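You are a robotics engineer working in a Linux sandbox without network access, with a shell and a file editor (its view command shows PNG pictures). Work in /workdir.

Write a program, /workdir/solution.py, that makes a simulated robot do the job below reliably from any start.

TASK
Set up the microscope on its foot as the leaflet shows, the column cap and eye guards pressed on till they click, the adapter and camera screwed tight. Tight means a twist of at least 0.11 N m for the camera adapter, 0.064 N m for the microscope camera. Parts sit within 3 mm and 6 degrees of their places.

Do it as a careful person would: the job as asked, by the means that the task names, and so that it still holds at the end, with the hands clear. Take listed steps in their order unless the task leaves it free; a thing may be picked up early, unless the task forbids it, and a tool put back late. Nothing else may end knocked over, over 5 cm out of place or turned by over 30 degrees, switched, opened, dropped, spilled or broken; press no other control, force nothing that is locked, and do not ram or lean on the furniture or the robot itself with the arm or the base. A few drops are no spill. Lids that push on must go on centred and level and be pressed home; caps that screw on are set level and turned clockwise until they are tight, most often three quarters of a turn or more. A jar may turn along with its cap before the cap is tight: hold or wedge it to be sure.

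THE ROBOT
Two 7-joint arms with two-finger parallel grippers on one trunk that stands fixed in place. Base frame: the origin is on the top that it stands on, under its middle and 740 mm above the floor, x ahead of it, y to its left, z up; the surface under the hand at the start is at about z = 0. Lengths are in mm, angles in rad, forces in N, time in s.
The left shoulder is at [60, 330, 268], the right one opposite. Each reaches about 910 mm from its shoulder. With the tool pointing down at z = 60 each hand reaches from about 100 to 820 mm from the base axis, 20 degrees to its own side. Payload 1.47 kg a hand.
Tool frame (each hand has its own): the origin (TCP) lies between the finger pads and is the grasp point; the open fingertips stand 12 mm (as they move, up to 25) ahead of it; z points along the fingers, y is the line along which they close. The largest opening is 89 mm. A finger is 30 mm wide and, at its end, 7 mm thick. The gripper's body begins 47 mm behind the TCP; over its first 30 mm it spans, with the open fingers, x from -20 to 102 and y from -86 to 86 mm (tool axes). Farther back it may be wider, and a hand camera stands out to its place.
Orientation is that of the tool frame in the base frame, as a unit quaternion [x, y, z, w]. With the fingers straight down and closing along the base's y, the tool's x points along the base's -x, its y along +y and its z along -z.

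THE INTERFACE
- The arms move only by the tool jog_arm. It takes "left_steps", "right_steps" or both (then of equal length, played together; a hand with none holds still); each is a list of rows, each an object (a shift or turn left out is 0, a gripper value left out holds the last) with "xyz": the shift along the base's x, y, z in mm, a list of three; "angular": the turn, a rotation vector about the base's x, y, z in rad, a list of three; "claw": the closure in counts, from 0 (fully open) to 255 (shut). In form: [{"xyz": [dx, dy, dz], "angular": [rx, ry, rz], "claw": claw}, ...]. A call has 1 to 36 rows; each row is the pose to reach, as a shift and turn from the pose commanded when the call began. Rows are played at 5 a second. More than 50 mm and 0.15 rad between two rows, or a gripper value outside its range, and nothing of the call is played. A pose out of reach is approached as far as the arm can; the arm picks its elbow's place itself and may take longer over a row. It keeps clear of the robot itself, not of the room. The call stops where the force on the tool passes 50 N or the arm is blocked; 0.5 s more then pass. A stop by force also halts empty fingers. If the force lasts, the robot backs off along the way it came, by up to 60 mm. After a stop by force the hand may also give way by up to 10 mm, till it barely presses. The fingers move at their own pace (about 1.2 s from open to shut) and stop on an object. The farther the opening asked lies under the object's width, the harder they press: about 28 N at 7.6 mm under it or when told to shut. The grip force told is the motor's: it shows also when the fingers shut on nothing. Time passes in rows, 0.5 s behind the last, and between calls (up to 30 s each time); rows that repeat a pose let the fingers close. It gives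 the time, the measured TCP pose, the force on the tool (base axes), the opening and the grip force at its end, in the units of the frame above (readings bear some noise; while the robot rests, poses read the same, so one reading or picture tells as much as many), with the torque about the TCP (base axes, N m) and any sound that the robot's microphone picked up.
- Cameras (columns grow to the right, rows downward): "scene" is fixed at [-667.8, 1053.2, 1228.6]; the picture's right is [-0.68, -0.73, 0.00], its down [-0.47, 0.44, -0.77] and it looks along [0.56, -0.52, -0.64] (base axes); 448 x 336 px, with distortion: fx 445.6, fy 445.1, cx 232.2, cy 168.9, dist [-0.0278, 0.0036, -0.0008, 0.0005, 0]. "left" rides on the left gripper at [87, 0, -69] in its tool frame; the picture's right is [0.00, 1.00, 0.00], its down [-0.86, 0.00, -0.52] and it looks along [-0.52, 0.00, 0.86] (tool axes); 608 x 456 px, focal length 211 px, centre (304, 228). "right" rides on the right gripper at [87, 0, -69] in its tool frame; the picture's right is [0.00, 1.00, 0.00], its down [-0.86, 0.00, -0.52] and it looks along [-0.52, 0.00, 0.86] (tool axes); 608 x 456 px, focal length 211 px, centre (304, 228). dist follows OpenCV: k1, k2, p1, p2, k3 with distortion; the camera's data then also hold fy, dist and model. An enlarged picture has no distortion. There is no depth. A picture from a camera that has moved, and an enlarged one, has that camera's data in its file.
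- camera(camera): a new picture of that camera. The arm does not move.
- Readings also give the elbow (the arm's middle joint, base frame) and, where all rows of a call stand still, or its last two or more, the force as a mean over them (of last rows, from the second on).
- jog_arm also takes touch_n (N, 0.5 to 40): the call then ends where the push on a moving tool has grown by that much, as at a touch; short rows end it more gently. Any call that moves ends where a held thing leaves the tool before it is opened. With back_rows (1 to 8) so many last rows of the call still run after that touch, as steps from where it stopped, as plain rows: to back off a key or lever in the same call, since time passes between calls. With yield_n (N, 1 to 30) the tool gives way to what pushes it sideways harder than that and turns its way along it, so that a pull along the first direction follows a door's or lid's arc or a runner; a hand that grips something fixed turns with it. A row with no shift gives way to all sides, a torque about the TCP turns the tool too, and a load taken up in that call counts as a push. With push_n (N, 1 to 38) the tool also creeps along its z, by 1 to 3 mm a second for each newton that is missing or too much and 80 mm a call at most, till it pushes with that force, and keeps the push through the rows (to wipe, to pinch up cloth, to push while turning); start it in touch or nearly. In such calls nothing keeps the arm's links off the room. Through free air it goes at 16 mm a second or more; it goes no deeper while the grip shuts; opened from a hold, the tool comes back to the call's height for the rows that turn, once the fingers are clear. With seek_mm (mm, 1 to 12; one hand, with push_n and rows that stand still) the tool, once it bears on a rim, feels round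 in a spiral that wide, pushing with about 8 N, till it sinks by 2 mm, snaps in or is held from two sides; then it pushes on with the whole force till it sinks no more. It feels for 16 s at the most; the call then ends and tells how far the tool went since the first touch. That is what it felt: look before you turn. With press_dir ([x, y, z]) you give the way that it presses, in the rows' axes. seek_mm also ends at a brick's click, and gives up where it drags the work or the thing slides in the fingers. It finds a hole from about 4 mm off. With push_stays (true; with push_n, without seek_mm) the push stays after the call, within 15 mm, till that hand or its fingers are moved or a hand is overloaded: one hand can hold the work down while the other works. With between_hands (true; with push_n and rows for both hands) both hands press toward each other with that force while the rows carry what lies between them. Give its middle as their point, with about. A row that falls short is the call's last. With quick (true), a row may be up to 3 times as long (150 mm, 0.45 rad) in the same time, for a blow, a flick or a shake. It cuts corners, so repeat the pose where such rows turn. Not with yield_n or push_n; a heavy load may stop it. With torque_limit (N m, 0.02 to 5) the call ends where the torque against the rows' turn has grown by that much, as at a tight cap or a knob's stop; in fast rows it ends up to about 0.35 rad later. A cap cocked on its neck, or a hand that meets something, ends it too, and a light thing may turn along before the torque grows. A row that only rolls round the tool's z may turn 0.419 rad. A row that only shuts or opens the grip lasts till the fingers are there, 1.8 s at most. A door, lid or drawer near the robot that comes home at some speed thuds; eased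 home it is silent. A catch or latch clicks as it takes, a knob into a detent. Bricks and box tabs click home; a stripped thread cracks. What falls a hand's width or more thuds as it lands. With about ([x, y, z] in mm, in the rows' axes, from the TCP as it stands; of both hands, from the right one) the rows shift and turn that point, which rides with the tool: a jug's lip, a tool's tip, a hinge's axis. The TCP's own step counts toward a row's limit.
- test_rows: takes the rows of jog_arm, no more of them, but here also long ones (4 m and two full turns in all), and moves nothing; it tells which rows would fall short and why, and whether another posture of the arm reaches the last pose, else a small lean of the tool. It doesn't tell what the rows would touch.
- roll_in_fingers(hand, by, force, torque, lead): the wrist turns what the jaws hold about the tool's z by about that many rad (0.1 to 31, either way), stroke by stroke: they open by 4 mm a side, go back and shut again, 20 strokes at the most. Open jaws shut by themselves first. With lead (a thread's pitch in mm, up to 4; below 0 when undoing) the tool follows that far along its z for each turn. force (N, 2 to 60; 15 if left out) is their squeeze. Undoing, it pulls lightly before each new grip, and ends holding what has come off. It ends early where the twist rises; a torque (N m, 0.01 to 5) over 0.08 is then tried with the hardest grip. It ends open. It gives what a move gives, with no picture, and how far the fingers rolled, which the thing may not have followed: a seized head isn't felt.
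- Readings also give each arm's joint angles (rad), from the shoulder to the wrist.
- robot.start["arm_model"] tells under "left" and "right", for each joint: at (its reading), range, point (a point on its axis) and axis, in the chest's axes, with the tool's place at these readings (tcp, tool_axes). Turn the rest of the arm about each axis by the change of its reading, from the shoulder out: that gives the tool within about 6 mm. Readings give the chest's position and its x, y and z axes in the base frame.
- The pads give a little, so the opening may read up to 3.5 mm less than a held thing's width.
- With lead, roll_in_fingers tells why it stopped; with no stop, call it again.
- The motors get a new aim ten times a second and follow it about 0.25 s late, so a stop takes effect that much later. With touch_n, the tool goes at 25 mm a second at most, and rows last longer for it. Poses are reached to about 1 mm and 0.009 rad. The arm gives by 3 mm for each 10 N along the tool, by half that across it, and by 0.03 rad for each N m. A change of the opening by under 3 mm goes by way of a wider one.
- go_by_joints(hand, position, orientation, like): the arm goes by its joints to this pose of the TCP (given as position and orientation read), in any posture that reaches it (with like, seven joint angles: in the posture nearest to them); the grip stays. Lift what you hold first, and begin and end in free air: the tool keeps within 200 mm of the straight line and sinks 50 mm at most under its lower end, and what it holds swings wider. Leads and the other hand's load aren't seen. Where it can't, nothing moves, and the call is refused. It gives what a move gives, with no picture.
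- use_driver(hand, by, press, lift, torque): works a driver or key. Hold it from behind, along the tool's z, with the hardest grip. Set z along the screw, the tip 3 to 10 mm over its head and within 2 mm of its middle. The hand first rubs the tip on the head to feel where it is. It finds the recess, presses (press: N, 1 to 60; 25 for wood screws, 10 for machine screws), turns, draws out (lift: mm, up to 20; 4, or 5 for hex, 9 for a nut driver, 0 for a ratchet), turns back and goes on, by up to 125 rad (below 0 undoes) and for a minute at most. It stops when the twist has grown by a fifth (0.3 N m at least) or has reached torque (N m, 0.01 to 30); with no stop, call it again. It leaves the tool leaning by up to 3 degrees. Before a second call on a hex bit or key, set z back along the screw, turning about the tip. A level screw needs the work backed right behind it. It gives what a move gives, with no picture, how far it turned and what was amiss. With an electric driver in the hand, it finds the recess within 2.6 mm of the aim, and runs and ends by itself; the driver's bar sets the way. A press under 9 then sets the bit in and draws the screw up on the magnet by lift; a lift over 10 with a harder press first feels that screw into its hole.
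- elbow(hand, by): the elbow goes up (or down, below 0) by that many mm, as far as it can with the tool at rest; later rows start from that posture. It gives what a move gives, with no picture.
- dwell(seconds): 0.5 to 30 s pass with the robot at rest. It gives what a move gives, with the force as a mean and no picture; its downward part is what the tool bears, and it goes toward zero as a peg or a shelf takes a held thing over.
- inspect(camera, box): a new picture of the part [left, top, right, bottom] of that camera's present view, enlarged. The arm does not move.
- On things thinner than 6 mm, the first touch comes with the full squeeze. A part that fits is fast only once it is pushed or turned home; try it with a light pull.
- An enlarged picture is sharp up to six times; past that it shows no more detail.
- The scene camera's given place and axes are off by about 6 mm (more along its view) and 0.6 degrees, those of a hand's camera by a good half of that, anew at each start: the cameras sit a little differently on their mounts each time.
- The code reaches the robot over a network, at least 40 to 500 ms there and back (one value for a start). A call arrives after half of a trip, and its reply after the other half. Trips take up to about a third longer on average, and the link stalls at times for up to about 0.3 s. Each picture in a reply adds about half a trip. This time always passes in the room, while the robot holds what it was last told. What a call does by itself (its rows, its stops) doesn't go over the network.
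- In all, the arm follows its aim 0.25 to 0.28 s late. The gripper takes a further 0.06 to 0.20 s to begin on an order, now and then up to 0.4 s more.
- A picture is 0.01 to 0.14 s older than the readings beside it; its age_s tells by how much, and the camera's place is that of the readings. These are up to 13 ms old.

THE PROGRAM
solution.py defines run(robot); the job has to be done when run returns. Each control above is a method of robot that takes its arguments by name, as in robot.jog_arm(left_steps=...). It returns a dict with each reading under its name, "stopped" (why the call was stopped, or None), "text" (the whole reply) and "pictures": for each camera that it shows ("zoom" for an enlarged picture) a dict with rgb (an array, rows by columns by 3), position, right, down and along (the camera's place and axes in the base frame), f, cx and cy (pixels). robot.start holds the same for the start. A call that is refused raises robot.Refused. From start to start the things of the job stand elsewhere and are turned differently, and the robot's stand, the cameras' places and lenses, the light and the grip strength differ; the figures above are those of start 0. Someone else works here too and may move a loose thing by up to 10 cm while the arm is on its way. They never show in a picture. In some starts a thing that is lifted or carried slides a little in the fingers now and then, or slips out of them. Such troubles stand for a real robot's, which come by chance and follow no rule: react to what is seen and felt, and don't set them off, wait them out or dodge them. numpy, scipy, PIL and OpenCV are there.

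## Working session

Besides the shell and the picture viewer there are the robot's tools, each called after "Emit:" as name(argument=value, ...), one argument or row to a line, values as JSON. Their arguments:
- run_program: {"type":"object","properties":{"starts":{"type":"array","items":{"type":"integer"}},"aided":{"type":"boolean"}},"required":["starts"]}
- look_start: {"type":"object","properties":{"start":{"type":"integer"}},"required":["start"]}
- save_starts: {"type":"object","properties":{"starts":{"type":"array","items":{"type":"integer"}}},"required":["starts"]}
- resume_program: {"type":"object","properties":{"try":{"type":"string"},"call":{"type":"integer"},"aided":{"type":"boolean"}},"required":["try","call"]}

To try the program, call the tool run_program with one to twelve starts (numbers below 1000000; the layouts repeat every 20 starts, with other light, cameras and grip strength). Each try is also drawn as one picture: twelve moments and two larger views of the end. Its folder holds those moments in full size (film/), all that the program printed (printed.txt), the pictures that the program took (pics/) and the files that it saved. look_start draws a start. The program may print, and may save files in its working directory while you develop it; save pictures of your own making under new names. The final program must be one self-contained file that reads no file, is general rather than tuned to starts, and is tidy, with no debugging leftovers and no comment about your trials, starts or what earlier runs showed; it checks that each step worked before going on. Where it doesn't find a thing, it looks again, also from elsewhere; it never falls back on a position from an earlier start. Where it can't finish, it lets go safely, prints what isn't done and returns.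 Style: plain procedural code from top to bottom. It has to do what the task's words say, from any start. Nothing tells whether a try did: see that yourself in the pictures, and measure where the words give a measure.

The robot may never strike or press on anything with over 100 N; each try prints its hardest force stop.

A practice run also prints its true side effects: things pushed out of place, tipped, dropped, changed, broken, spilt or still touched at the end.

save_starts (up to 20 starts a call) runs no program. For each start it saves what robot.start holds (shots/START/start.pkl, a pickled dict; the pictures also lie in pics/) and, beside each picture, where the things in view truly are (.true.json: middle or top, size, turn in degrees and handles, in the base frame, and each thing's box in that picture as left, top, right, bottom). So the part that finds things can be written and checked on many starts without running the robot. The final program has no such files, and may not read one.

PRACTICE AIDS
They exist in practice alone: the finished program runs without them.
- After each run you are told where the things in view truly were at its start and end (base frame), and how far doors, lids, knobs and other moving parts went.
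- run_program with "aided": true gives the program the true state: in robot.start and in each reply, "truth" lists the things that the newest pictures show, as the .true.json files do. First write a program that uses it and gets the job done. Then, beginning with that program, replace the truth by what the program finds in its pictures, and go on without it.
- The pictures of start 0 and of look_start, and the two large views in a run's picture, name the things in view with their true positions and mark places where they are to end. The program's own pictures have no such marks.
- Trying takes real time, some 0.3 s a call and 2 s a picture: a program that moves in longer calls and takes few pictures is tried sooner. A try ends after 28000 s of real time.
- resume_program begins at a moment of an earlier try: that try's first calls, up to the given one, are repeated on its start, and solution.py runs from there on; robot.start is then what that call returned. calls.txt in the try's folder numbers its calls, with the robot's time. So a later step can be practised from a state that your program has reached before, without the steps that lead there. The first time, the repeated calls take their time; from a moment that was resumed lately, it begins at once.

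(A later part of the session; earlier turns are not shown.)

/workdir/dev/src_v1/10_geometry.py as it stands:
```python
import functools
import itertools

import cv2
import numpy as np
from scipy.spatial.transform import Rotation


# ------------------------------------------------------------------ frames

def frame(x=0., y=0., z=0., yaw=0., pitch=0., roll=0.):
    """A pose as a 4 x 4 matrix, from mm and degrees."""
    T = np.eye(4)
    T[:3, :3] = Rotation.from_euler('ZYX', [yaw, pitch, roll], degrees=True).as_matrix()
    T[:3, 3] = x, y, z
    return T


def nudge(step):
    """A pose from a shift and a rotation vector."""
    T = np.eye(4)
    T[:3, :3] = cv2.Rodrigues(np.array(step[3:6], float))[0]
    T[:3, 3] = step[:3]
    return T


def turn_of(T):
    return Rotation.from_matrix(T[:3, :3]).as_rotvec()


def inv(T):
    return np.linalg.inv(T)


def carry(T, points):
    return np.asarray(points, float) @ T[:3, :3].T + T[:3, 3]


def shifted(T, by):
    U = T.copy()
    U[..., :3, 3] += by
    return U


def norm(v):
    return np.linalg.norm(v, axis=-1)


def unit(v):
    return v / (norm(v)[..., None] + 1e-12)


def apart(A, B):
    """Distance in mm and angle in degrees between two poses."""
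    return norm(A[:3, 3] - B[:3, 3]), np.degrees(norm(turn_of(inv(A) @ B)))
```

Emit:
run_program(
  starts=[52,53,54,55,56,57,58,59,60,61,62,63],
  aided=true,
)

```text
start 52: the program ran to its end; ended at 1780 s after 613 calls; force stops 0; side effects: none; picture: runs/021_start52/film.png
truly, at the start (base frame, mm): microscope foot middle [388.0, -45.0, 39.0], turned 17.0 degrees; board clamp middle [162.0, 41.0, 8.0], turned 53.0 degrees; practice board middle [272.0, 205.0, 14.0], turned -90.0 degrees; spot lamp middle [406.0, 133.0, 34.0], turned 90.0 degrees; spot lamp middle [430.0, 297.0, 34.0], turned 58.0 degrees; microscope column middle [340.0, 215.0, 97.0], turned 138.0 degrees; spacer sleeve middle [348.0, 356.0, 18.0], turned 173.0 degrees; focus bracket middle [655.0, 123.0, 32.0], turned 153.0 degrees; zoom body middle [207.0, -102.0, 48.0], turned 170.0 degrees; prism head middle [370.0, -260.0, 35.0], turned -176.0 degrees; microscope eyepiece middle [285.0, -357.0, 25.0], turned 24.0 degrees; microscope eyepiece middle [472.0, -320.0, 25.0], turned 101.0 degrees; column cap middle [200.0, 188.0, 7.0], turned 65.0 degrees; eye guard middle [247.0, -211.0, 7.0], turned 86.0 degrees; eye guard middle [386.0, -368.0, 7.0], turned 179.0 degrees; camera adapter middle [201.0, -397.0, 18.0], turned -171.0 degrees
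truly, at the end (base frame, mm): microscope foot middle [388.0, -45.0, 39.0], turned 17.0 degrees; board clamp middle [392.0, -59.0, 26.0], turned -163.0 degrees; practice board middle [393.0, -59.0, 32.0], turned 17.0 degrees; spot lamp middle [338.0, -76.0, 52.0], turned 17.0 degrees; spot lamp middle [447.0, -43.0, 52.0], turned -163.0 degrees; microscope column middle [364.0, 31.0, 115.0], turned -163.0 degrees; spacer sleeve middle [364.0, 31.0, 96.0], turned -163.0 degrees; focus bracket middle [655.0, 123.0, 32.0], turned 153.0 degrees; zoom body middle [207.0, -102.0, 48.0], turned 170.0 degrees; prism head middle [370.0, -260.0, 35.0], turned -176.0 degrees; microscope eyepiece middle [285.0, -357.0, 25.0], turned 24.0 degrees; microscope eyepiece middle [472.0, -320.0, 25.0], turned 101.0 degrees; column cap middle [200.0, 188.0, 7.0], turned 65.0 degrees; eye guard middle [247.0, -211.0, 7.0], turned 86.0 degrees; eye guard middle [386.0, -368.0, 7.0], turned 179.0 degrees; camera adapter middle [201.0, -397.0, 18.0], turned -171.0 degrees
Not done: sleeve, bracket, cap, zoom, head, eyepiece, eyepiece, guard, guard, adapter, camera

start 53: the program ran to its end; ended at 1589 s after 672 calls; force stops 0; side effects: none; picture: runs/021_start53/film.png
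truly, at the start (base frame, mm): microscope foot middle [359.0, 103.0, 39.0], turned -87.0 degrees; board clamp middle [304.0, 443.0, 8.0], turned 100.0 degrees; practice board middle [222.0, 355.0, 14.0], turned -90.0 degrees; spot lamp middle [247.0, 264.0, 34.0], turned -100.0 degrees; spot lamp middle [465.0, 458.0, 34.0], turned -13.0 degrees; microscope column middle [65.0, 211.0, 97.0], turned 56.0 degrees; focus bracket middle [379.0, 274.0, 32.0], turned -90.0 degrees; zoom body middle [287.0, -326.0, 48.0], turned -101.0 degrees; prism head middle [362.0, -125.0, 35.0], turned 150.0 degrees; microscope eyepiece middle [264.0, -238.0, 25.0], turned -65.0 degrees; microscope eyepiece middle [173.0, -103.0, 25.0], turned -108.0 degrees; column cap middle [565.0, 246.0, 7.0], turned 154.0 degrees; eye guard middle [82.0, -121.0, 7.0], turned 100.0 degrees; eye guard middle [180.0, 85.0, 7.0], turned 177.0 degrees; camera adapter middle [439.0, -251.0, 18.0], turned -56.0 degrees; microscope camera middle [251.0, -60.0, 20.0], turned 6.0 degrees
truly, at the end (base frame, mm): microscope foot middle [359.0, 103.0, 39.0], turned -87.0 degrees; board clamp middle [344.0, 103.0, 26.0], turned -87.0 degrees; practice board middle [344.0, 103.0, 32.0], turned -87.0 degrees; spot lamp middle [347.0, 46.0, 52.0], turned 93.0 degrees; spot lamp middle [342.0, 159.0, 52.0], turned -87.0 degrees; microscope column middle [439.0, 107.0, 115.0], turned 93.0 degrees; spacer sleeve middle [439.0, 107.0, 96.0], turned 93.0 degrees; focus bracket middle [385.0, 104.0, 145.0], turned -87.0 degrees; zoom body middle [344.0, 102.0, 151.0], turned -89.0 degrees; prism head middle [337.0, 101.0, 219.0], turned -89.0 degrees; microscope eyepiece middle [297.0, 132.0, 248.0], turned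 115.0 degrees; microscope eyepiece middle [298.0, 70.0, 248.0], turned 6.0 degrees; column cap middle [438.0, 107.0, 211.0], turned 160.0 degrees; eye guard middle [281.0, 131.0, 269.0], turned -121.0 degrees; eye guard middle [282.0, 69.0, 269.0], turned 160.0 degrees; camera adapter middle [363.0, 102.0, 251.0], turned -64.0 degrees
The microscope is set up.

start 54: the program ran to its end; ended at 1598 s after 602 calls; force stops 0; side effects: none; picture: runs/021_start54/film.png
truly, at the start (base frame, mm): microscope foot middle [375.0, -137.0, 39.0], turned -92.0 degrees; board clamp middle [591.0, 103.0, 8.0], turned -16.0 degrees; practice board middle [272.0, 105.0, 14.0], turned -90.0 degrees; spot lamp middle [347.0, 121.0, 34.0], turned -114.0 degrees; spot lamp middle [406.0, 193.0, 34.0], turned 32.0 degrees; microscope column middle [585.0, -180.0, 97.0], turned 33.0 degrees; spacer sleeve middle [198.0, 256.0, 18.0], turned -72.0 degrees; focus bracket middle [582.0, -46.0, 32.0], turned -169.0 degrees; zoom body middle [341.0, -431.0, 48.0], turned 180.0 degrees; prism head middle [462.0, -325.0, 35.0], turned -86.0 degrees; microscope eyepiece middle [367.0, -308.0, 25.0], turned 143.0 degrees; microscope eyepiece middle [172.0, -478.0, 25.0], turned 75.0 degrees; column cap middle [474.0, 100.0, 7.0], turned -50.0 degrees; eye guard middle [224.0, -273.0, 7.0], turned 72.0 degrees; eye guard middle [459.0, -484.0, 7.0], turned -10.0 degrees; camera adapter middle [197.0, -192.0, 18.0], turned 130.0 degrees
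truly, at the end (base frame, mm): microscope foot middle [375.0, -137.0, 39.0], turned -92.0 degrees; board clamp middle [360.0, -137.0, 26.0], turned -92.0 degrees; practice board middle [298.0, 29.0, 2.0], turned -69.0 degrees; spot lamp middle [347.0, 121.0, 34.0], turned -114.0 degrees; spot lamp middle [406.0, 193.0, 34.0], turned 32.0 degrees; microscope column middle [190.0, 71.0, 97.0], turned 0.0 degrees; spacer sleeve middle [198.0, 256.0, 18.0], turned -72.0 degrees; focus bracket middle [582.0, -46.0, 32.0], turned -169.0 degrees; zoom body middle [341.0, -431.0, 48.0], turned 180.0 degrees; prism head middle [505.0, -311.0, 35.0], turned -68.0 degrees; microscope eyepiece middle [367.0, -308.0, 25.0], turned 143.0 degrees; microscope eyepiece middle [172.0, -478.0, 25.0], turned 75.0 degrees; column cap middle [474.0, 100.0, 7.0], turned -50.0 degrees; eye guard middle [224.0, -273.0, 7.0], turned 72.0 degrees; eye guard middle [459.0, -484.0, 7.0], turned -10.0 degrees; camera adapter middle [197.0, -192.0, 18.0], turned 130.0 degrees
Not done: board, lamp, lamp, column, sleeve, bracket, cap, zoom, head, eyepiece, eyepiece, guard, guard, adapter, camera

start 55: the program ran to its end; ended at 431 s after 148 calls; force stops 0; side effects: none; picture: runs/021_start55/film.png
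truly, at the start (base frame, mm): microscope foot middle [370.0, -250.0, 39.0], turned -90.0 degrees; board clamp middle [313.0, 152.0, 8.0], turned 53.0 degrees; practice board middle [272.0, 5.0, 14.0], turned -90.0 degrees; spot lamp middle [632.0, -132.0, 34.0], turned 159.0 degrees; spot lamp middle [545.0, -173.0, 34.0], turned -28.0 degrees; microscope column middle [638.0, 10.0, 97.0], turned -161.0 degrees; spacer sleeve middle [464.0, 161.0, 18.0], turned 139.0 degrees; focus bracket middle [377.0, -103.0, 32.0], turned -85.0 degrees; zoom body middle [181.0, -359.0, 48.0], turned -37.0 degrees; prism head middle [368.0, -447.0, 35.0], turned -123.0 degrees; microscope eyepiece middle [229.0, -670.0, 25.0], turned 63.0 degrees; microscope eyepiece middle [329.0, -616.0, 25.0], turned 71.0 degrees; column cap middle [415.0, 51.0, 7.0], turned 94.0 degrees; eye guard middle [459.0, -623.0, 7.0], turned -175.0 degrees; eye guard middle [120.0, -518.0, 7.0], turned -144.0 degrees; camera adapter middle [235.0, -505.0, 18.0], turned -153.0 degrees
truly, at the end (base frame, mm): microscope foot middle [370.0, -250.0, 39.0], turned -90.0 degrees; board clamp middle [355.0, -250.0, 26.0], turned -90.0 degrees; practice board middle [356.0, -250.0, 32.0], turned -90.0 degrees; spot lamp middle [355.0, -193.0, 52.0], turned -90.0 degrees; spot lamp middle [506.0, -305.0, 14.0], turned -94.0 degrees; microscope column middle [638.0, 10.0, 97.0], turned -161.0 degrees; spacer sleeve middle [464.0, 161.0, 18.0], turned 139.0 degrees; focus bracket middle [377.0, -103.0, 32.0], turned -85.0 degrees; zoom body middle [181.0, -359.0, 48.0], turned -37.0 degrees; prism head middle [368.0, -447.0, 35.0], turned -123.0 degrees; microscope eyepiece middle [229.0, -670.0,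 25.0], turned 63.0 degrees; microscope eyepiece middle [329.0, -616.0, 25.0], turned 71.0 degrees; column cap middle [415.0, 51.0, 7.0], turned 94.0 degrees; eye guard middle [459.0, -623.0, 7.0], turned -175.0 degrees; eye guard middle [120.0, -518.0, 7.0], turned -144.0 degrees; camera adapter middle [235.0, -505.0, 18.0], turned -153.0 degrees
Not done: lamp, column, sleeve, bracket, cap, zoom, head, eyepiece, eyepiece, guard, guard, adapter, camera

start 56: the program ran to its end; ended at 587 s after 205 calls; force stops 0; side effects: none; picture: runs/021_start56/film.png
truly, at the start (base frame, mm): microscope foot middle [290.0, -292.0, 39.0], turned 97.0 degrees; board clamp middle [129.0, 97.0, 8.0], turned -108.0 degrees; spot lamp middle [282.0, 110.0, 34.0], turned -51.0 degrees; spot lamp middle [364.0, 72.0, 34.0], turned 174.0 degrees; microscope column middle [446.0, -55.0, 97.0], turned 52.0 degrees; spacer sleeve middle [495.0, -237.0, 18.0], turned -80.0 degrees; focus bracket middle [317.0, -86.0, 32.0], turned -134.0 degrees; zoom body middle [150.0, -553.0, 48.0], turned 1.0 degrees; prism head middle [358.0, -452.0, 35.0], turned -178.0 degrees; microscope eyepiece middle [364.0, -694.0, 25.0], turned -156.0 degrees; microscope eyepiece middle [-50.0, -481.0, 25.0], turned -64.0 degrees; column cap middle [518.0, -136.0, 7.0], turned -178.0 degrees; eye guard middle [152.0, -443.0, 7.0], turned 54.0 degrees; eye guard middle [95.0, -462.0, 7.0], turned 1.0 degrees; camera adapter middle [288.0, -731.0, 18.0], turned 5.0 degrees; microscope camera middle [214.0, -729.0, 20.0], turned 133.0 degrees
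truly, at the end (base frame, mm): microscope foot middle [290.0, -291.0, 39.0], turned 97.0 degrees; board clamp middle [306.0, -290.0, 26.0], turned -83.0 degrees; practice board middle [306.0, -290.0, 32.0], turned 97.0 degrees; spot lamp middle [299.0, -233.0, 52.0], turned -83.0 degrees; spot lamp middle [312.0, -346.0, 52.0], turned 97.0 degrees; microscope column middle [446.0, -55.0, 97.0], turned 52.0 degrees; spacer sleeve middle [495.0, -237.0, 18.0], turned -80.0 degrees; focus bracket middle [317.0, -86.0, 32.0], turned -134.0 degrees; zoom body middle [150.0, -553.0, 48.0], turned 1.0 degrees; prism head middle [358.0, -452.0, 35.0], turned -178.0 degrees; microscope eyepiece middle [364.0, -694.0, 25.0], turned -156.0 degrees; microscope eyepiece middle [-50.0, -481.0, 25.0], turned -64.0 degrees; column cap middle [518.0, -136.0, 7.0], turned -178.0 degrees; eye guard middle [152.0, -443.0, 7.0], turned 54.0 degrees; eye guard middle [95.0, -462.0, 7.0], turned 1.0 degrees; camera adapter middle [288.0, -731.0, 18.0], turned 5.0 degrees
Not done: column, sleeve, bracket, cap, zoom, head, eyepiece, eyepiece, guard, guard, adapter, camera

start 57: the program ran to its end; ended at 1424 s after 540 calls; force stops 0; side effects: none; picture: runs/021_start57/film.png
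truly, at the start (base frame, mm): microscope foot middle [367.0, 87.0, 39.0], turned -89.0 degrees; board clamp middle [591.0, 63.0, 8.0], turned 175.0 degrees; practice board middle [272.0, 305.0, 14.0], turned -90.0 degrees; spot lamp middle [481.0, 298.0, 34.0], turned 175.0 degrees; spot lamp middle [364.0, 364.0, 34.0], turned 156.0 degrees; microscope column middle [514.0, 478.0, 97.0], turned -23.0 degrees; spacer sleeve middle [371.0, 279.0, 18.0], turned 7.0 degrees; focus bracket middle [609.0, 234.0, 32.0], turned 159.0 degrees; zoom body middle [175.0, -81.0, 48.0], turned -44.0 degrees; prism head middle [466.0, -165.0, 35.0], turned 85.0 degrees; microscope eyepiece middle [170.0, 97.0, 25.0], turned 68.0 degrees; microscope eyepiece middle [314.0, -229.0, 25.0], turned 101.0 degrees; eye guard middle [131.0, -214.0, 7.0], turned -113.0 degrees; eye guard middle [363.0, -111.0, 7.0], turned 88.0 degrees; camera adapter middle [298.0, -381.0, 18.0], turned -108.0 degrees; microscope camera middle [482.0, -322.0, 20.0], turned 143.0 degrees
truly, at the end (base frame, mm): microscope foot middle [367.0, 87.0, 39.0], turned -89.0 degrees; board clamp middle [352.0, 87.0, 26.0], turned 90.0 degrees; practice board middle [352.0, 86.0, 32.0], turned -90.0 degrees; spot lamp middle [352.0, 144.0, 52.0], turned -89.0 degrees; spot lamp middle [353.0, 30.0, 52.0], turned 91.0 degrees; microscope column middle [447.0, 88.0, 115.0], turned -89.0 degrees; spacer sleeve middle [447.0, 88.0, 96.0], turned 90.0 degrees; focus bracket middle [393.0, 88.0, 145.0], turned -89.0 degrees; zoom body middle [352.0, 88.0, 151.0], turned -90.0 degrees; prism head middle [345.0, 88.0, 219.0], turned -89.0 degrees; microscope eyepiece middle [307.0, 57.0, 248.0], turned 110.0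 degrees; eye guard middle [290.0, 118.0, 269.0], turned 111.0 degrees; eye guard middle [291.0, 56.0, 269.0], turned 1.0 degrees; camera adapter middle [372.0, 89.0, 251.0], turned -95.0 degrees; microscope camera middle [371.0, 89.0, 283.0], turned 84.0 degrees; silicone pad middle [288.0, 615.0, 14.0], turned -90.0 degrees
The microscope is set up.

start 58: the program ran to its end; ended at 1858 s after 740 calls; force stops 0; side effects: none; picture: runs/021_start58/film.png
truly, at the start (base frame, mm): microscope foot middle [375.0, 9.0, 39.0], turned -91.0 degrees; board clamp middle [530.0, 146.0, 8.0], turned 12.0 degrees; practice board middle [272.0, 205.0, 14.0], turned -90.0 degrees; spot lamp middle [455.0, 394.0, 34.0], turned 119.0 degrees; spot lamp middle [463.0, 248.0, 34.0], turned 32.0 degrees; microscope column middle [371.0, 302.0, 97.0], turned 176.0 degrees; spacer sleeve middle [202.0, 288.0, 18.0], turned -16.0 degrees; focus bracket middle [593.0, 2.0, 32.0], turned -18.0 degrees; zoom body middle [155.0, -153.0, 48.0], turned 162.0 degrees; prism head middle [422.0, -163.0, 35.0], turned -73.0 degrees; microscope eyepiece middle [352.0, -277.0, 25.0], turned 160.0 degrees; microscope eyepiece middle [448.0, -499.0, 25.0], turned 54.0 degrees; column cap middle [470.0, 330.0, 7.0], turned -107.0 degrees; eye guard middle [215.0, -479.0, 7.0], turned -147.0 degrees; eye guard middle [386.0, -360.0, 7.0], turned 11.0 degrees; camera adapter middle [174.0, -272.0, 18.0], turned -80.0 degrees
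truly, at the end (base frame, mm): microscope foot middle [375.0, 9.0, 39.0], turned -91.0 degrees; board clamp middle [360.0, 9.0, 26.0], turned -91.0 degrees; practice board middle [360.0, 8.0, 32.0], turned -91.0 degrees; spot lamp middle [360.0, -48.0, 52.0], turned 89.0 degrees; spot lamp middle [361.0, 65.0, 52.0], turned -91.0 degrees; microscope column middle [455.0, 8.0, 115.0], turned 89.0 degrees; spacer sleeve middle [455.0, 8.0, 96.0], turned -91.0 degrees; focus bracket middle [400.0, 9.0, 145.0], turned -91.0 degrees; zoom body middle [360.0, 11.0, 151.0], turned 89.0 degrees; prism head middle [353.0, 12.0, 219.0], turned -91.0 degrees; microscope eyepiece middle [314.0, -19.0, 248.0], turned -73.0 degrees; column cap middle [454.0, 9.0, 211.0], turned -108.0 degrees; eye guard middle [299.0, 44.0, 269.0], turned 117.0 degrees; eye guard middle [298.0, -18.0, 270.0], turned -85.0 degrees; camera adapter middle [380.0, 11.0, 251.0], turned -179.0 degrees; microscope camera middle [379.0, 12.0, 283.0], turned -6.0 degrees
The microscope is set up.

start 59: the program ran to its end; ended at 926 s after 372 calls; force stops 0; side effects: none; picture: runs/021_start59/film.png
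truly, at the start (base frame, mm): microscope foot middle [425.0, 6.0, 39.0], turned -170.0 degrees; board clamp middle [484.0, 363.0, 8.0], turned -178.0 degrees; practice board middle [272.0, 305.0, 14.0], turned -90.0 degrees; spot lamp middle [437.0, 255.0, 34.0], turned -177.0 degrees; spot lamp middle [364.0, 212.0, 34.0], turned -157.0 degrees; microscope column middle [182.0, 197.0, 97.0], turned 160.0 degrees; spacer sleeve middle [567.0, 131.0, 18.0], turned -79.0 degrees; focus bracket middle [208.0, 438.0, 32.0], turned -93.0 degrees; zoom body middle [99.0, -189.0, 48.0], turned -74.0 degrees; prism head middle [453.0, -194.0, 35.0], turned -2.0 degrees; microscope eyepiece middle [357.0, -233.0, 25.0], turned 88.0 degrees; microscope eyepiece middle [280.0, 20.0, 25.0], turned 119.0 degrees; column cap middle [374.0, 360.0, 7.0], turned 20.0 degrees; eye guard middle [260.0, -193.0, 7.0], turned -46.0 degrees; eye guard middle [250.0, -53.0, 7.0], turned -99.0 degrees; camera adapter middle [272.0, -256.0, 18.0], turned 171.0 degrees
truly, at the end (base frame, mm): microscope foot middle [424.0, 5.0, 39.0], turned -170.0 degrees; board clamp middle [422.0, 20.0, 26.0], turned 10.0 degrees; practice board middle [422.0, 20.0, 32.0], turned -170.0 degrees; spot lamp middle [478.0, 30.0, 52.0], turned -170.0 degrees; spot lamp middle [366.0, 10.0, 52.0], turned 10.0 degrees; microscope column middle [439.0, -73.0, 115.0], turned -170.0 degrees; spacer sleeve middle [438.0, -73.0, 96.0], turned 10.0 degrees; focus bracket middle [429.0, -20.0, 146.0], turned -170.0 degrees; zoom body middle [99.0, -189.0, 48.0], turned -74.0 degrees; prism head middle [453.0, -194.0, 35.0], turned -2.0 degrees; microscope eyepiece middle [357.0, -233.0, 25.0], turned 88.0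 degrees; microscope eyepiece middle [280.0, 20.0, 25.0], turned 119.0 degrees; column cap middle [374.0, 360.0, 7.0], turned 20.0 degrees; eye guard middle [248.0, -181.0, 7.0], turned -68.0 degrees; eye guard middle [250.0, -53.0, 7.0], turned -99.0 degrees; camera adapter middle [272.0, -256.0, 18.0], turned 171.0 degrees
Not done: cap, zoom, head, eyepiece, eyepiece, guard, guard, adapter, camera

start 60: the program ran to its end; ended at 1303 s after 521 calls; force stops 0; side effects: none; picture: runs/021_start60/film.png
truly, at the start (base frame, mm): microscope foot middle [370.0, 150.0, 39.0], turned -90.0 degrees; board clamp middle [391.0, 311.0, 8.0], turned -48.0 degrees; practice board middle [272.0, 405.0, 14.0], turned -90.0 degrees; spot lamp middle [237.0, 310.0, 34.0], turned 9.0 degrees; spot lamp middle [472.0, 434.0, 34.0], turned 157.0 degrees; microscope column middle [628.0, 376.0, 97.0], turned 4.0 degrees; spacer sleeve middle [378.0, 538.0, 18.0], turned -127.0 degrees; focus bracket middle [575.0, 251.0, 32.0], turned 100.0 degrees; zoom body middle [152.0, 190.0, 48.0], turned 173.0 degrees; prism head middle [443.0, -68.0, 35.0], turned 63.0 degrees; microscope eyepiece middle [225.0, 5.0, 25.0], turned -176.0 degrees; microscope eyepiece middle [452.0, -213.0, 25.0], turned 121.0 degrees; column cap middle [509.0, 363.0, 7.0], turned -41.0 degrees; eye guard middle [175.0, 74.0, 7.0], turned 180.0 degrees; eye guard middle [134.0, -257.0, 7.0], turned -137.0 degrees; camera adapter middle [341.0, -53.0, 18.0], turned -91.0 degrees
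truly, at the end (base frame, mm): microscope foot middle [370.0, 150.0, 39.0], turned -90.0 degrees; board clamp middle [355.0, 150.0, 26.0], turned -90.0 degrees; practice board middle [355.0, 150.0, 32.0], turned -90.0 degrees; spot lamp middle [355.0, 93.0, 52.0], turned 90.0 degrees; spot lamp middle [355.0, 207.0, 52.0], turned -90.0 degrees; microscope column middle [449.0, 150.0, 115.0], turned -90.0 degrees; spacer sleeve middle [450.0, 150.0, 96.0], turned -90.0 degrees; focus bracket middle [395.0, 150.0, 145.0], turned -90.0 degrees; zoom body middle [354.0, 150.0, 151.0], turned 89.0 degrees; prism head middle [348.0, 150.0, 219.0], turned -91.0 degrees; microscope eyepiece middle [309.0, 181.0, 248.0], turned -146.0 degrees; microscope eyepiece middle [308.0, 119.0, 248.0], turned -86.0 degrees; column cap middle [449.0, 150.0, 211.0], turned -32.0 degrees; eye guard middle [292.0, 119.0, 269.0], turned -55.0 degrees; eye guard middle [293.0, 181.0, 269.0], turned 105.0 degrees; camera adapter middle [374.0, 149.0, 251.0], turned -138.0 degrees
The microscope is set up.

start 61: the program ran to its end; ended at 1729 s after 615 calls; force stops 0; side effects: none; picture: runs/021_start61/film.png
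truly, at the start (base frame, mm): microscope foot middle [367.0, 47.0, 39.0], turned -97.0 degrees; board clamp middle [196.0, 210.0, 8.0], turned 140.0 degrees; practice board middle [272.0, 305.0, 14.0], turned -90.0 degrees; spot lamp middle [564.0, 246.0, 34.0], turned -134.0 degrees; spot lamp middle [140.0, 450.0, 34.0], turned 11.0 degrees; microscope column middle [477.0, 260.0, 97.0], turned 168.0 degrees; spacer sleeve middle [536.0, 148.0, 18.0], turned 9.0 degrees; focus bracket middle [374.0, 378.0, 32.0], turned -175.0 degrees; zoom body middle [369.0, -380.0, 48.0], turned 74.0 degrees; prism head middle [436.0, -167.0, 35.0], turned -80.0 degrees; microscope eyepiece middle [177.0, -97.0, 25.0], turned 124.0 degrees; microscope eyepiece middle [340.0, -196.0, 25.0], turned -80.0 degrees; column cap middle [458.0, 461.0, 7.0], turned -38.0 degrees; eye guard middle [304.0, -113.0, 7.0], turned 99.0 degrees; eye guard middle [437.0, -291.0, 7.0], turned -20.0 degrees; camera adapter middle [260.0, -374.0, 18.0], turned 116.0 degrees
truly, at the end (base frame, mm): microscope foot middle [367.0, 47.0, 39.0], turned -97.0 degrees; board clamp middle [353.0, 48.0, 26.0], turned -97.0 degrees; practice board middle [353.0, 48.0, 32.0], turned -97.0 degrees; spot lamp middle [564.0, 246.0, 34.0], turned -134.0 degrees; spot lamp middle [359.0, 105.0, 52.0], turned -97.0 degrees; microscope column middle [477.0, 260.0, 97.0], turned 168.0 degrees; spacer sleeve middle [536.0, 148.0, 18.0], turned 9.0 degrees; focus bracket middle [374.0, 378.0, 32.0], turned -175.0 degrees; zoom body middle [369.0, -380.0, 48.0], turned 74.0 degrees; prism head middle [436.0, -167.0, 35.0], turned -80.0 degrees; microscope eyepiece middle [177.0, -97.0, 25.0], turned 124.0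 degrees; microscope eyepiece middle [340.0, -196.0, 25.0], turned -80.0 degrees; column cap middle [458.0, 461.0, 7.0], turned -38.0 degrees; eye guard middle [304.0, -113.0, 7.0], turned 99.0 degrees; eye guard middle [437.0, -291.0, 7.0], turned -20.0 degrees; camera adapter middle [260.0, -374.0, 18.0], turned 116.0 degrees
Not done: lamp, column, sleeve, bracket, cap, zoom, head, eyepiece, eyepiece, guard, guard, adapter, camera

start 62: the program ran to its end; ended at 1532 s after 615 calls; force stops 0; side effects: none; picture: runs/021_start62/film.png
truly, at the start (base frame, mm): microscope foot middle [177.0, -130.0, 39.0], turned 15.0 degrees; board clamp middle [334.0, -71.0, 8.0], turned 80.0 degrees; practice board middle [222.0, 55.0, 14.0], turned -90.0 degrees; spot lamp middle [393.0, 102.0, 34.0], turned 20.0 degrees; spot lamp middle [409.0, 228.0, 34.0], turned 97.0 degrees; microscope column middle [286.0, 124.0, 97.0], turned -2.0 degrees; spacer sleeve middle [116.0, 194.0, 18.0], turned 169.0 degrees; focus bracket middle [599.0, -10.0, 32.0], turned 102.0 degrees; zoom body middle [503.0, -140.0, 48.0], turned 151.0 degrees; prism head middle [421.0, -433.0, 35.0], turned 92.0 degrees; microscope eyepiece middle [90.0, -444.0, 25.0], turned -53.0 degrees; microscope eyepiece middle [403.0, -329.0, 25.0], turned -172.0 degrees; column cap middle [476.0, 48.0, 7.0], turned 106.0 degrees; eye guard middle [400.0, -597.0, 7.0], turned 120.0 degrees; eye guard middle [226.0, -306.0, 7.0], turned -115.0 degrees; camera adapter middle [337.0, -410.0, 18.0], turned 179.0 degrees
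truly, at the end (base frame, mm): microscope foot middle [177.0, -130.0, 39.0], turned 15.0 degrees; board clamp middle [181.0, -144.0, 26.0], turned -165.0 degrees; practice board middle [182.0, -143.0, 33.0], turned 15.0 degrees; spot lamp middle [236.0, -129.0, 52.0], turned -165.0 degrees; spot lamp middle [126.0, -159.0, 52.0], turned 15.0 degrees; microscope column middle [156.0, -53.0, 115.0], turned 15.0 degrees; spacer sleeve middle [156.0, -52.0, 96.0], turned -165.0 degrees; focus bracket middle [170.0, -105.0, 145.0], turned 15.0 degrees; zoom body middle [182.0, -145.0, 151.0], turned 15.0 degrees; prism head middle [183.0, -151.0, 219.0], turned 16.0 degrees; microscope eyepiece middle [164.0, -198.0, 248.0], turned 59.0 degrees; microscope eyepiece middle [224.0, -181.0, 248.0], turned 137.0 degrees; column cap middle [156.0, -54.0, 211.0], turned 141.0 degrees; eye guard middle [228.0, -196.0, 269.0], turned -159.0 degrees; eye guard middle [169.0, -213.0, 269.0], turned -152.0 degrees; camera adapter middle [176.0, -126.0, 251.0], turned -134.0 degrees
The microscope is set up.

start 63: the program ran to its end; ended at 1272 s after 520 calls; force stops 0; side effects: none; picture: runs/021_start63/film.png
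truly, at the start (base frame, mm): microscope foot middle [297.0, 193.0, 39.0], turned -88.0 degrees; board clamp middle [169.0, 370.0, 8.0], turned -127.0 degrees; practice board middle [272.0, 405.0, 14.0], turned -90.0 degrees; spot lamp middle [431.0, 439.0, 34.0], turned -159.0 degrees; spot lamp middle [329.0, 565.0, 34.0], turned -128.0 degrees; microscope column middle [499.0, 570.0, 97.0], turned 165.0 degrees; spacer sleeve middle [484.0, 175.0, 18.0], turned -1.0 degrees; focus bracket middle [515.0, 336.0, 32.0], turned 75.0 degrees; zoom body middle [178.0, -21.0, 48.0], turned -159.0 degrees; prism head middle [384.0, -28.0, 35.0], turned -131.0 degrees; microscope eyepiece middle [255.0, -239.0, 25.0], turned -64.0 degrees; microscope eyepiece middle [494.0, -58.0, 25.0], turned 143.0 degrees; column cap middle [359.0, 331.0, 7.0], turned 156.0 degrees; eye guard middle [498.0, 47.0, 7.0], turned 100.0 degrees; eye guard middle [363.0, -175.0, 7.0], turned 160.0 degrees; camera adapter middle [170.0, -220.0, 18.0], turned 8.0 degrees
truly, at the end (base frame, mm): microscope foot middle [297.0, 193.0, 39.0], turned -88.0 degrees; board clamp middle [283.0, 193.0, 26.0], turned 92.0 degrees; practice board middle [282.0, 193.0, 32.0], turned -88.0 degrees; spot lamp middle [280.0, 250.0, 52.0], turned -87.0 degrees; spot lamp middle [285.0, 136.0, 52.0], turned 92.0 degrees; microscope column middle [376.0, 197.0, 115.0], turned 92.0 degrees; spacer sleeve middle [377.0, 197.0, 96.0], turned 93.0 degrees; focus bracket middle [322.0, 195.0, 145.0], turned -88.0 degrees; zoom body middle [281.0, 194.0, 151.0], turned -88.0 degrees; prism head middle [275.0, 194.0, 219.0], turned -87.0 degrees; microscope eyepiece middle [237.0, 161.0, 248.0], turned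 57.0 degrees; column cap middle [376.0, 197.0, 211.0], turned 109.0 degrees; eye guard middle [218.0, 222.0, 269.0], turned 131.0 degrees; eye guard middle [221.0, 160.0, 269.0], turned 85.0 degrees; camera adapter middle [301.0, 196.0, 251.0], turned 155.0 degrees; microscope camera middle [301.0, 196.0, 283.0], turned 96.0 degrees
The microscope is set up.
```

```bash
cd /workdir; wc -l src/*.py; ls runs | tail -15; for s in 52 55; do echo "=== $s"; wc -l runs/021_start$s/log.txt; done
```

```text
   71 src/10_geometry.py
  109 src/20_parts.py
  427 src/30_vision.py
  123 src/40_arms.py
  119 src/50_room.py
  210 src/60_plan.py
  268 src/70_look.py
  325 src/80_job.py
 1652 total
019_start50
019_start51
020_start45
021_start52
021_start53
021_start54
021_start55
021_start56
021_start57
021_start58
021_start59
021_start60
021_start61
021_start62
021_start63
=== 52
295 runs/021_start52/log.txt
=== 55
80 runs/021_start55/log.txt
```

```bash
cd /workdir; cat src/10_geometry.py src/20_parts.py
```

```text
import functools
import itertools

import cv2
import numpy as np
from scipy.spatial import ConvexHull
from scipy.spatial.transform import Rotation


# ------------------------------------------------------------------ frames

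UP = np.array([0, 0, 1.])


def frame(x=0., y=0., z=0., yaw=0., pitch=0., roll=0.):
    """A pose as a 4 x 4 matrix, from mm and degrees."""
    T = np.eye(4)
    T[:3, :3] = Rotation.from_euler('ZYX', [yaw, pitch, roll], degrees=True).as_matrix()
    T[:3, 3] = x, y, z
    return T


def nudge(step):
    """A pose from a shift and a rotation vector."""
    T = np.eye(4)
    T[:3, :3] = cv2.Rodrigues(np.array(step[3:6], float))[0]
    T[:3, 3] = step[:3]
    return T


def turn_of(T):
    return Rotation.from_matrix(T[:3, :3]).as_rotvec()


def inv(T):
    return np.linalg.inv(T)


def step_to(A, B):
    """The shift and rotation vector that lead from one pose to another, in the first one's frame."""
    return np.append(inv(A)[:3] @ B[:, 3], turn_of(inv(A) @ B))


def turned(pose, count):
    """A pose turned about its own z to so many even steps."""
    return pose @ np.array([frame(yaw=yaw) for yaw in np.arange(0, 360, 360 / count)])


def carry(T, points):
    points = np.asarray(points, float)
    return cv2.transform(points.reshape(-1, 1, 3), T[:3]).reshape(points.shape) if points.size else points


def shifted(T, by):
    U = T.copy()
    U[..., :3, 3] += by
    return U


def norm(v):
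    return np.sqrt(np.einsum('...i,...i', v, v))


def unit(v):
    return v / (norm(v)[..., None] + 1e-12)


def apart(A, B):
    """Distance in mm and angle in degrees between two poses."""
    return norm(A[:3, 3] - B[:3, 3]), np.degrees(norm(turn_of(inv(A) @ B)))


# ------------------------------------------------------------------ shapes

def outline(w, d, r, z):
    """36 points round a rectangle with rounded corners."""
    angle = (np.arange(4)[:, None] + np.linspace(0, 1, 9)) * np.pi / 2
    r = np.clip(r, 0.05, min(w, d) / 2 - 1e-3)
    x = np.array([[1], [-1], [-1], [1]]) * (w / 2 - r) + r * np.cos(angle)
    y = np.array([[1], [1], [-1], [-1]]) * (d / 2 - r) + r * np.sin(angle)
    return np.stack([x.ravel(), y.ravel(), np.full(36, float(z))], 1)


def block(shade, w, d, r, z0, z1, top=0., bottom=0., hole=None, at=np.eye(4)):
    """A rounded prism with bevels at its top and bottom, and points along its facets' edges.

    hole is (width, depth, corner radius, lead-in), open at the top.
    """
    rings = [(w - 2 * bottom, d - 2 * bottom, r - bottom, z0)] if bottom else []
    rings += [(w, d, r, z0 + bottom), (w, d, r, z1 - top)]
    if top:
        rings.append((w - 2 * top, d - 2 * top, r - top, z1))
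    hull = np.concatenate([outline(*ring)[::2] for ring in rings])
    if hole:
        hw, hd, hr, lead = hole
        rings += [(hw + 2 * lead, hd + 2 * lead, hr + lead, z1), (hw, hd, hr, z1 - lead), (hw, hd, hr, z0)]
    corners = np.array([outline(*ring) for ring in rings])
    along, up = np.roll(corners, -1, 1) - corners, corners[1:] - corners[:-1]
    sides = unit(np.cross(along[:-1] + along[1:], up))
    flat = np.broadcast_to([0., 0., 1.], (1, 36, 3))
    facets = np.concatenate([-flat, sides, flat])
    start, step, one, other = (np.concatenate(pair).reshape(-1, 3) for pair in (
        (corners, corners[:-1]), (along, up), (facets[:-1], sides), (facets[1:], np.roll(sides, 1, 1))))
    counts = (norm(step) / 2 + np.arange(len(step)) * 0.618 % 1).astype(int) * (norm(step) > 0.1)
    k = np.repeat(np.arange(len(step)), counts)
    share = (np.concatenate([np.arange(count) for count in counts]) + 0.5) / counts[k]
    points, turn = start[k] + share[:, None] * step[k], at[:3, :3].T
    ring = np.concatenate([np.arange(len(rings)), np.arange(1, len(rings))]).repeat(36)[k]
    return {'shade': shade, 'into': inv(at), 'size': (w, d, r, z0, z1), 'hole': hole, 'hull': carry(at, hull),
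            'points': carry(at, points), 'tangents': unit(step[k]) @ turn, 'facets': (one[k] @ turn, other[k] @ turn),
            'in hole': (ring == len(rings) - 1) & bool(hole)}


def disc(shade, d, z0, z1, top=0., bottom=0., bore=None, at=np.eye(4)):
    """A round block; bore is (diameter, lead-in)."""
    return block(shade, d, d, d / 2, z0, z1, top, bottom, bore and (bore[0], bore[0], bore[0] / 2, bore[1]), at)


def rod(shade, d, start, end, top=0.):
    at = frame(*start)
    at[:3, :3] = Rotation.align_vectors([np.subtract(end, start)], [[0, 0, 1]])[0].as_matrix()
    return disc(shade, d, 0, norm(np.subtract(end, start)), top, at=at)


def distance_to(shape, points):
    """Signed distance from points to a shape's blocks, their holes filled."""
    nearest = np.inf
    for solid in shape:
        w, d, r, z0, z1 = solid['size']
        local = carry(solid['into'], points)
        flat = np.abs(local[..., :2]) - [w / 2 - r, d / 2 - r]
        side = norm(np.maximum(flat, 0)) + np.minimum(flat.max(-1), 0) - r
        end = np.maximum(z0 - local[..., 2], local[..., 2] - z1)
        outside = np.hypot(np.maximum(side, 0), np.maximum(end, 0))
        nearest = np.minimum(nearest, outside + np.minimum(np.maximum(side, end), 0))
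    return nearest


# The parts, each upright with its origin under the feature that it is fitted by.
BOTH = (1, -1)
TUBES = [frame(side * 31, -41, 60.4, roll=35) for side in BOTH]
SHAPES = {
    'foot': [block('white', 164, 220, 20, 0, 18, 2),
             block('white', 53, 43, 6, 18, 78, hole=(36.6, 26.6, 0.3, 2), at=frame(y=80)),
             block('black', 90, 64, 3, 18, 20, hole=(81, 55, 0.3, 0.5), at=frame(y=-15))]
    + [block('metal', 8, 14, 1, 18, 31.3, 1, at=frame(side * 64, -15)) for side in BOTH],
    'clamp': [block('yellow', 80, 54, 3, 0, 12.5, 1, 1)]
    + [block('black', 10, 42.5, 1, 12.5, 15, at=frame(side * 31.4)) for side in BOTH]
    + [block('black', 10, 6, 1, 12.5, 15, at=frame(i * 23.2, j * 18.4)) for i in BOTH for j in BOTH],
    'board': [block('green', 52, 30, 1.5, 0, 1.6), block('metal', 19, 24, 0.3, 1.6, 3, at=frame(-13.5)),
              block('black', 12, 12, 0.2, 1.6, 2.6, at=frame(9))],
    'lamp': [block('black', 25.4, 31.4, 5, 0, 23, 1.5), rod('metal', 6.2, (0, 0, 23), (-3.9, 0, 43)),
             rod('metal', 6.2, (-3.9, 0, 43), (-0.9, 0, 57.2)), rod('metal', 6.2, (-0.9, 0, 57.2), (8.3, 0, 62.7)),
             rod('black', 15, (8.3, 0, 62.7), (22.5, 0, 51.6))],
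    'column': [block('steel', 36, 26, 2, 0, 184, 1.5, 1.5), disc('metal', 14, 184, 194, 1.5),
               block('black', 5, 26.4, 0.2, 20, 170)],
    'sleeve': [block('blue', 46.8, 36.8, 4.3, 0, 36, hole=(36.8, 26.8, 0.3, 1.6))],
    'bracket': [block('white', 50.8, 40.4, 5, 0, 64, hole=(36.8, 26.6, 0.3, 0.1)),
                block('white', 44.3, 44.6, 3, 0, 44, 2, at=frame(y=-44)),
                disc('white', 65.8, 0, 14.2, bore=(48, 2), at=frame(y=-95))]
    + [rod('black', 34.5, (side * 22, -42, 24), (side * 37.7, -42, 24), 2) for side in BOTH],
    'cap': [disc('black', 30, 0, 14, 2.7)],
    'zoom': [block('white', 54, 56, 7, 26.7, 83, 1.5, 1), disc('black', 46.6, 0, 26.7),
             block('metal', 32, 24, 2, 83, 96, 1.8)]
    + [rod('black', 24, (side * 27, 0, 42.4), (side * 37, 0, 42.4), 1.5) for side in BOTH],
    'head': [block('black', 53.8, 55.6, 3, 0, 15.3), block('white', 54, 72, 7, 15.3, 47.8, 3.9, 2, at=frame(y=8.3)),
             disc('metal', 22, 47.8, 55, 1.5, at=frame(y=22.4)), disc('black', 15.7, 55, 55.2, at=frame(y=22.4))]
    + [disc('black', 31.9, -22.9, 0, bore=(23.6, 1.5), at=tube) for tube in TUBES]
    + [disc('white', 38, -44, -22.9, 2.8, 3, at=tube) for tube in TUBES],
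    'eyepiece': [disc('metal', 23, 0, 20, 0, 0.8), disc('black', 30.2, 20, 44, 0.8, 0.8),
                 disc('black', 26, 44, 49, 1.5), disc('lens', 17.6, 49, 49.2)],
    'guard': [disc('black', 35, 0, 14, bore=(26.6, 2.2))],
    'adapter': [disc('metal', 32, 0, 30, 1.5), disc('black', 23.8, 30, 34.5, 1)],
    'camera': [disc('black', 34, 0, 8), block('blue', 46, 46, 5, 8, 40, 1.5, 1.5)],
}

# How many turns about its axis leave a part looking the same.
SYMMETRY = {'foot': 1, 'clamp': 2, 'board': 1, 'lamp': 1, 'column': 2, 'sleeve': 2, 'bracket': 1, 'cap': 24,
            'zoom': 2, 'head': 1, 'eyepiece': 24, 'guard': 24, 'adapter': 24, 'camera': 4}
```

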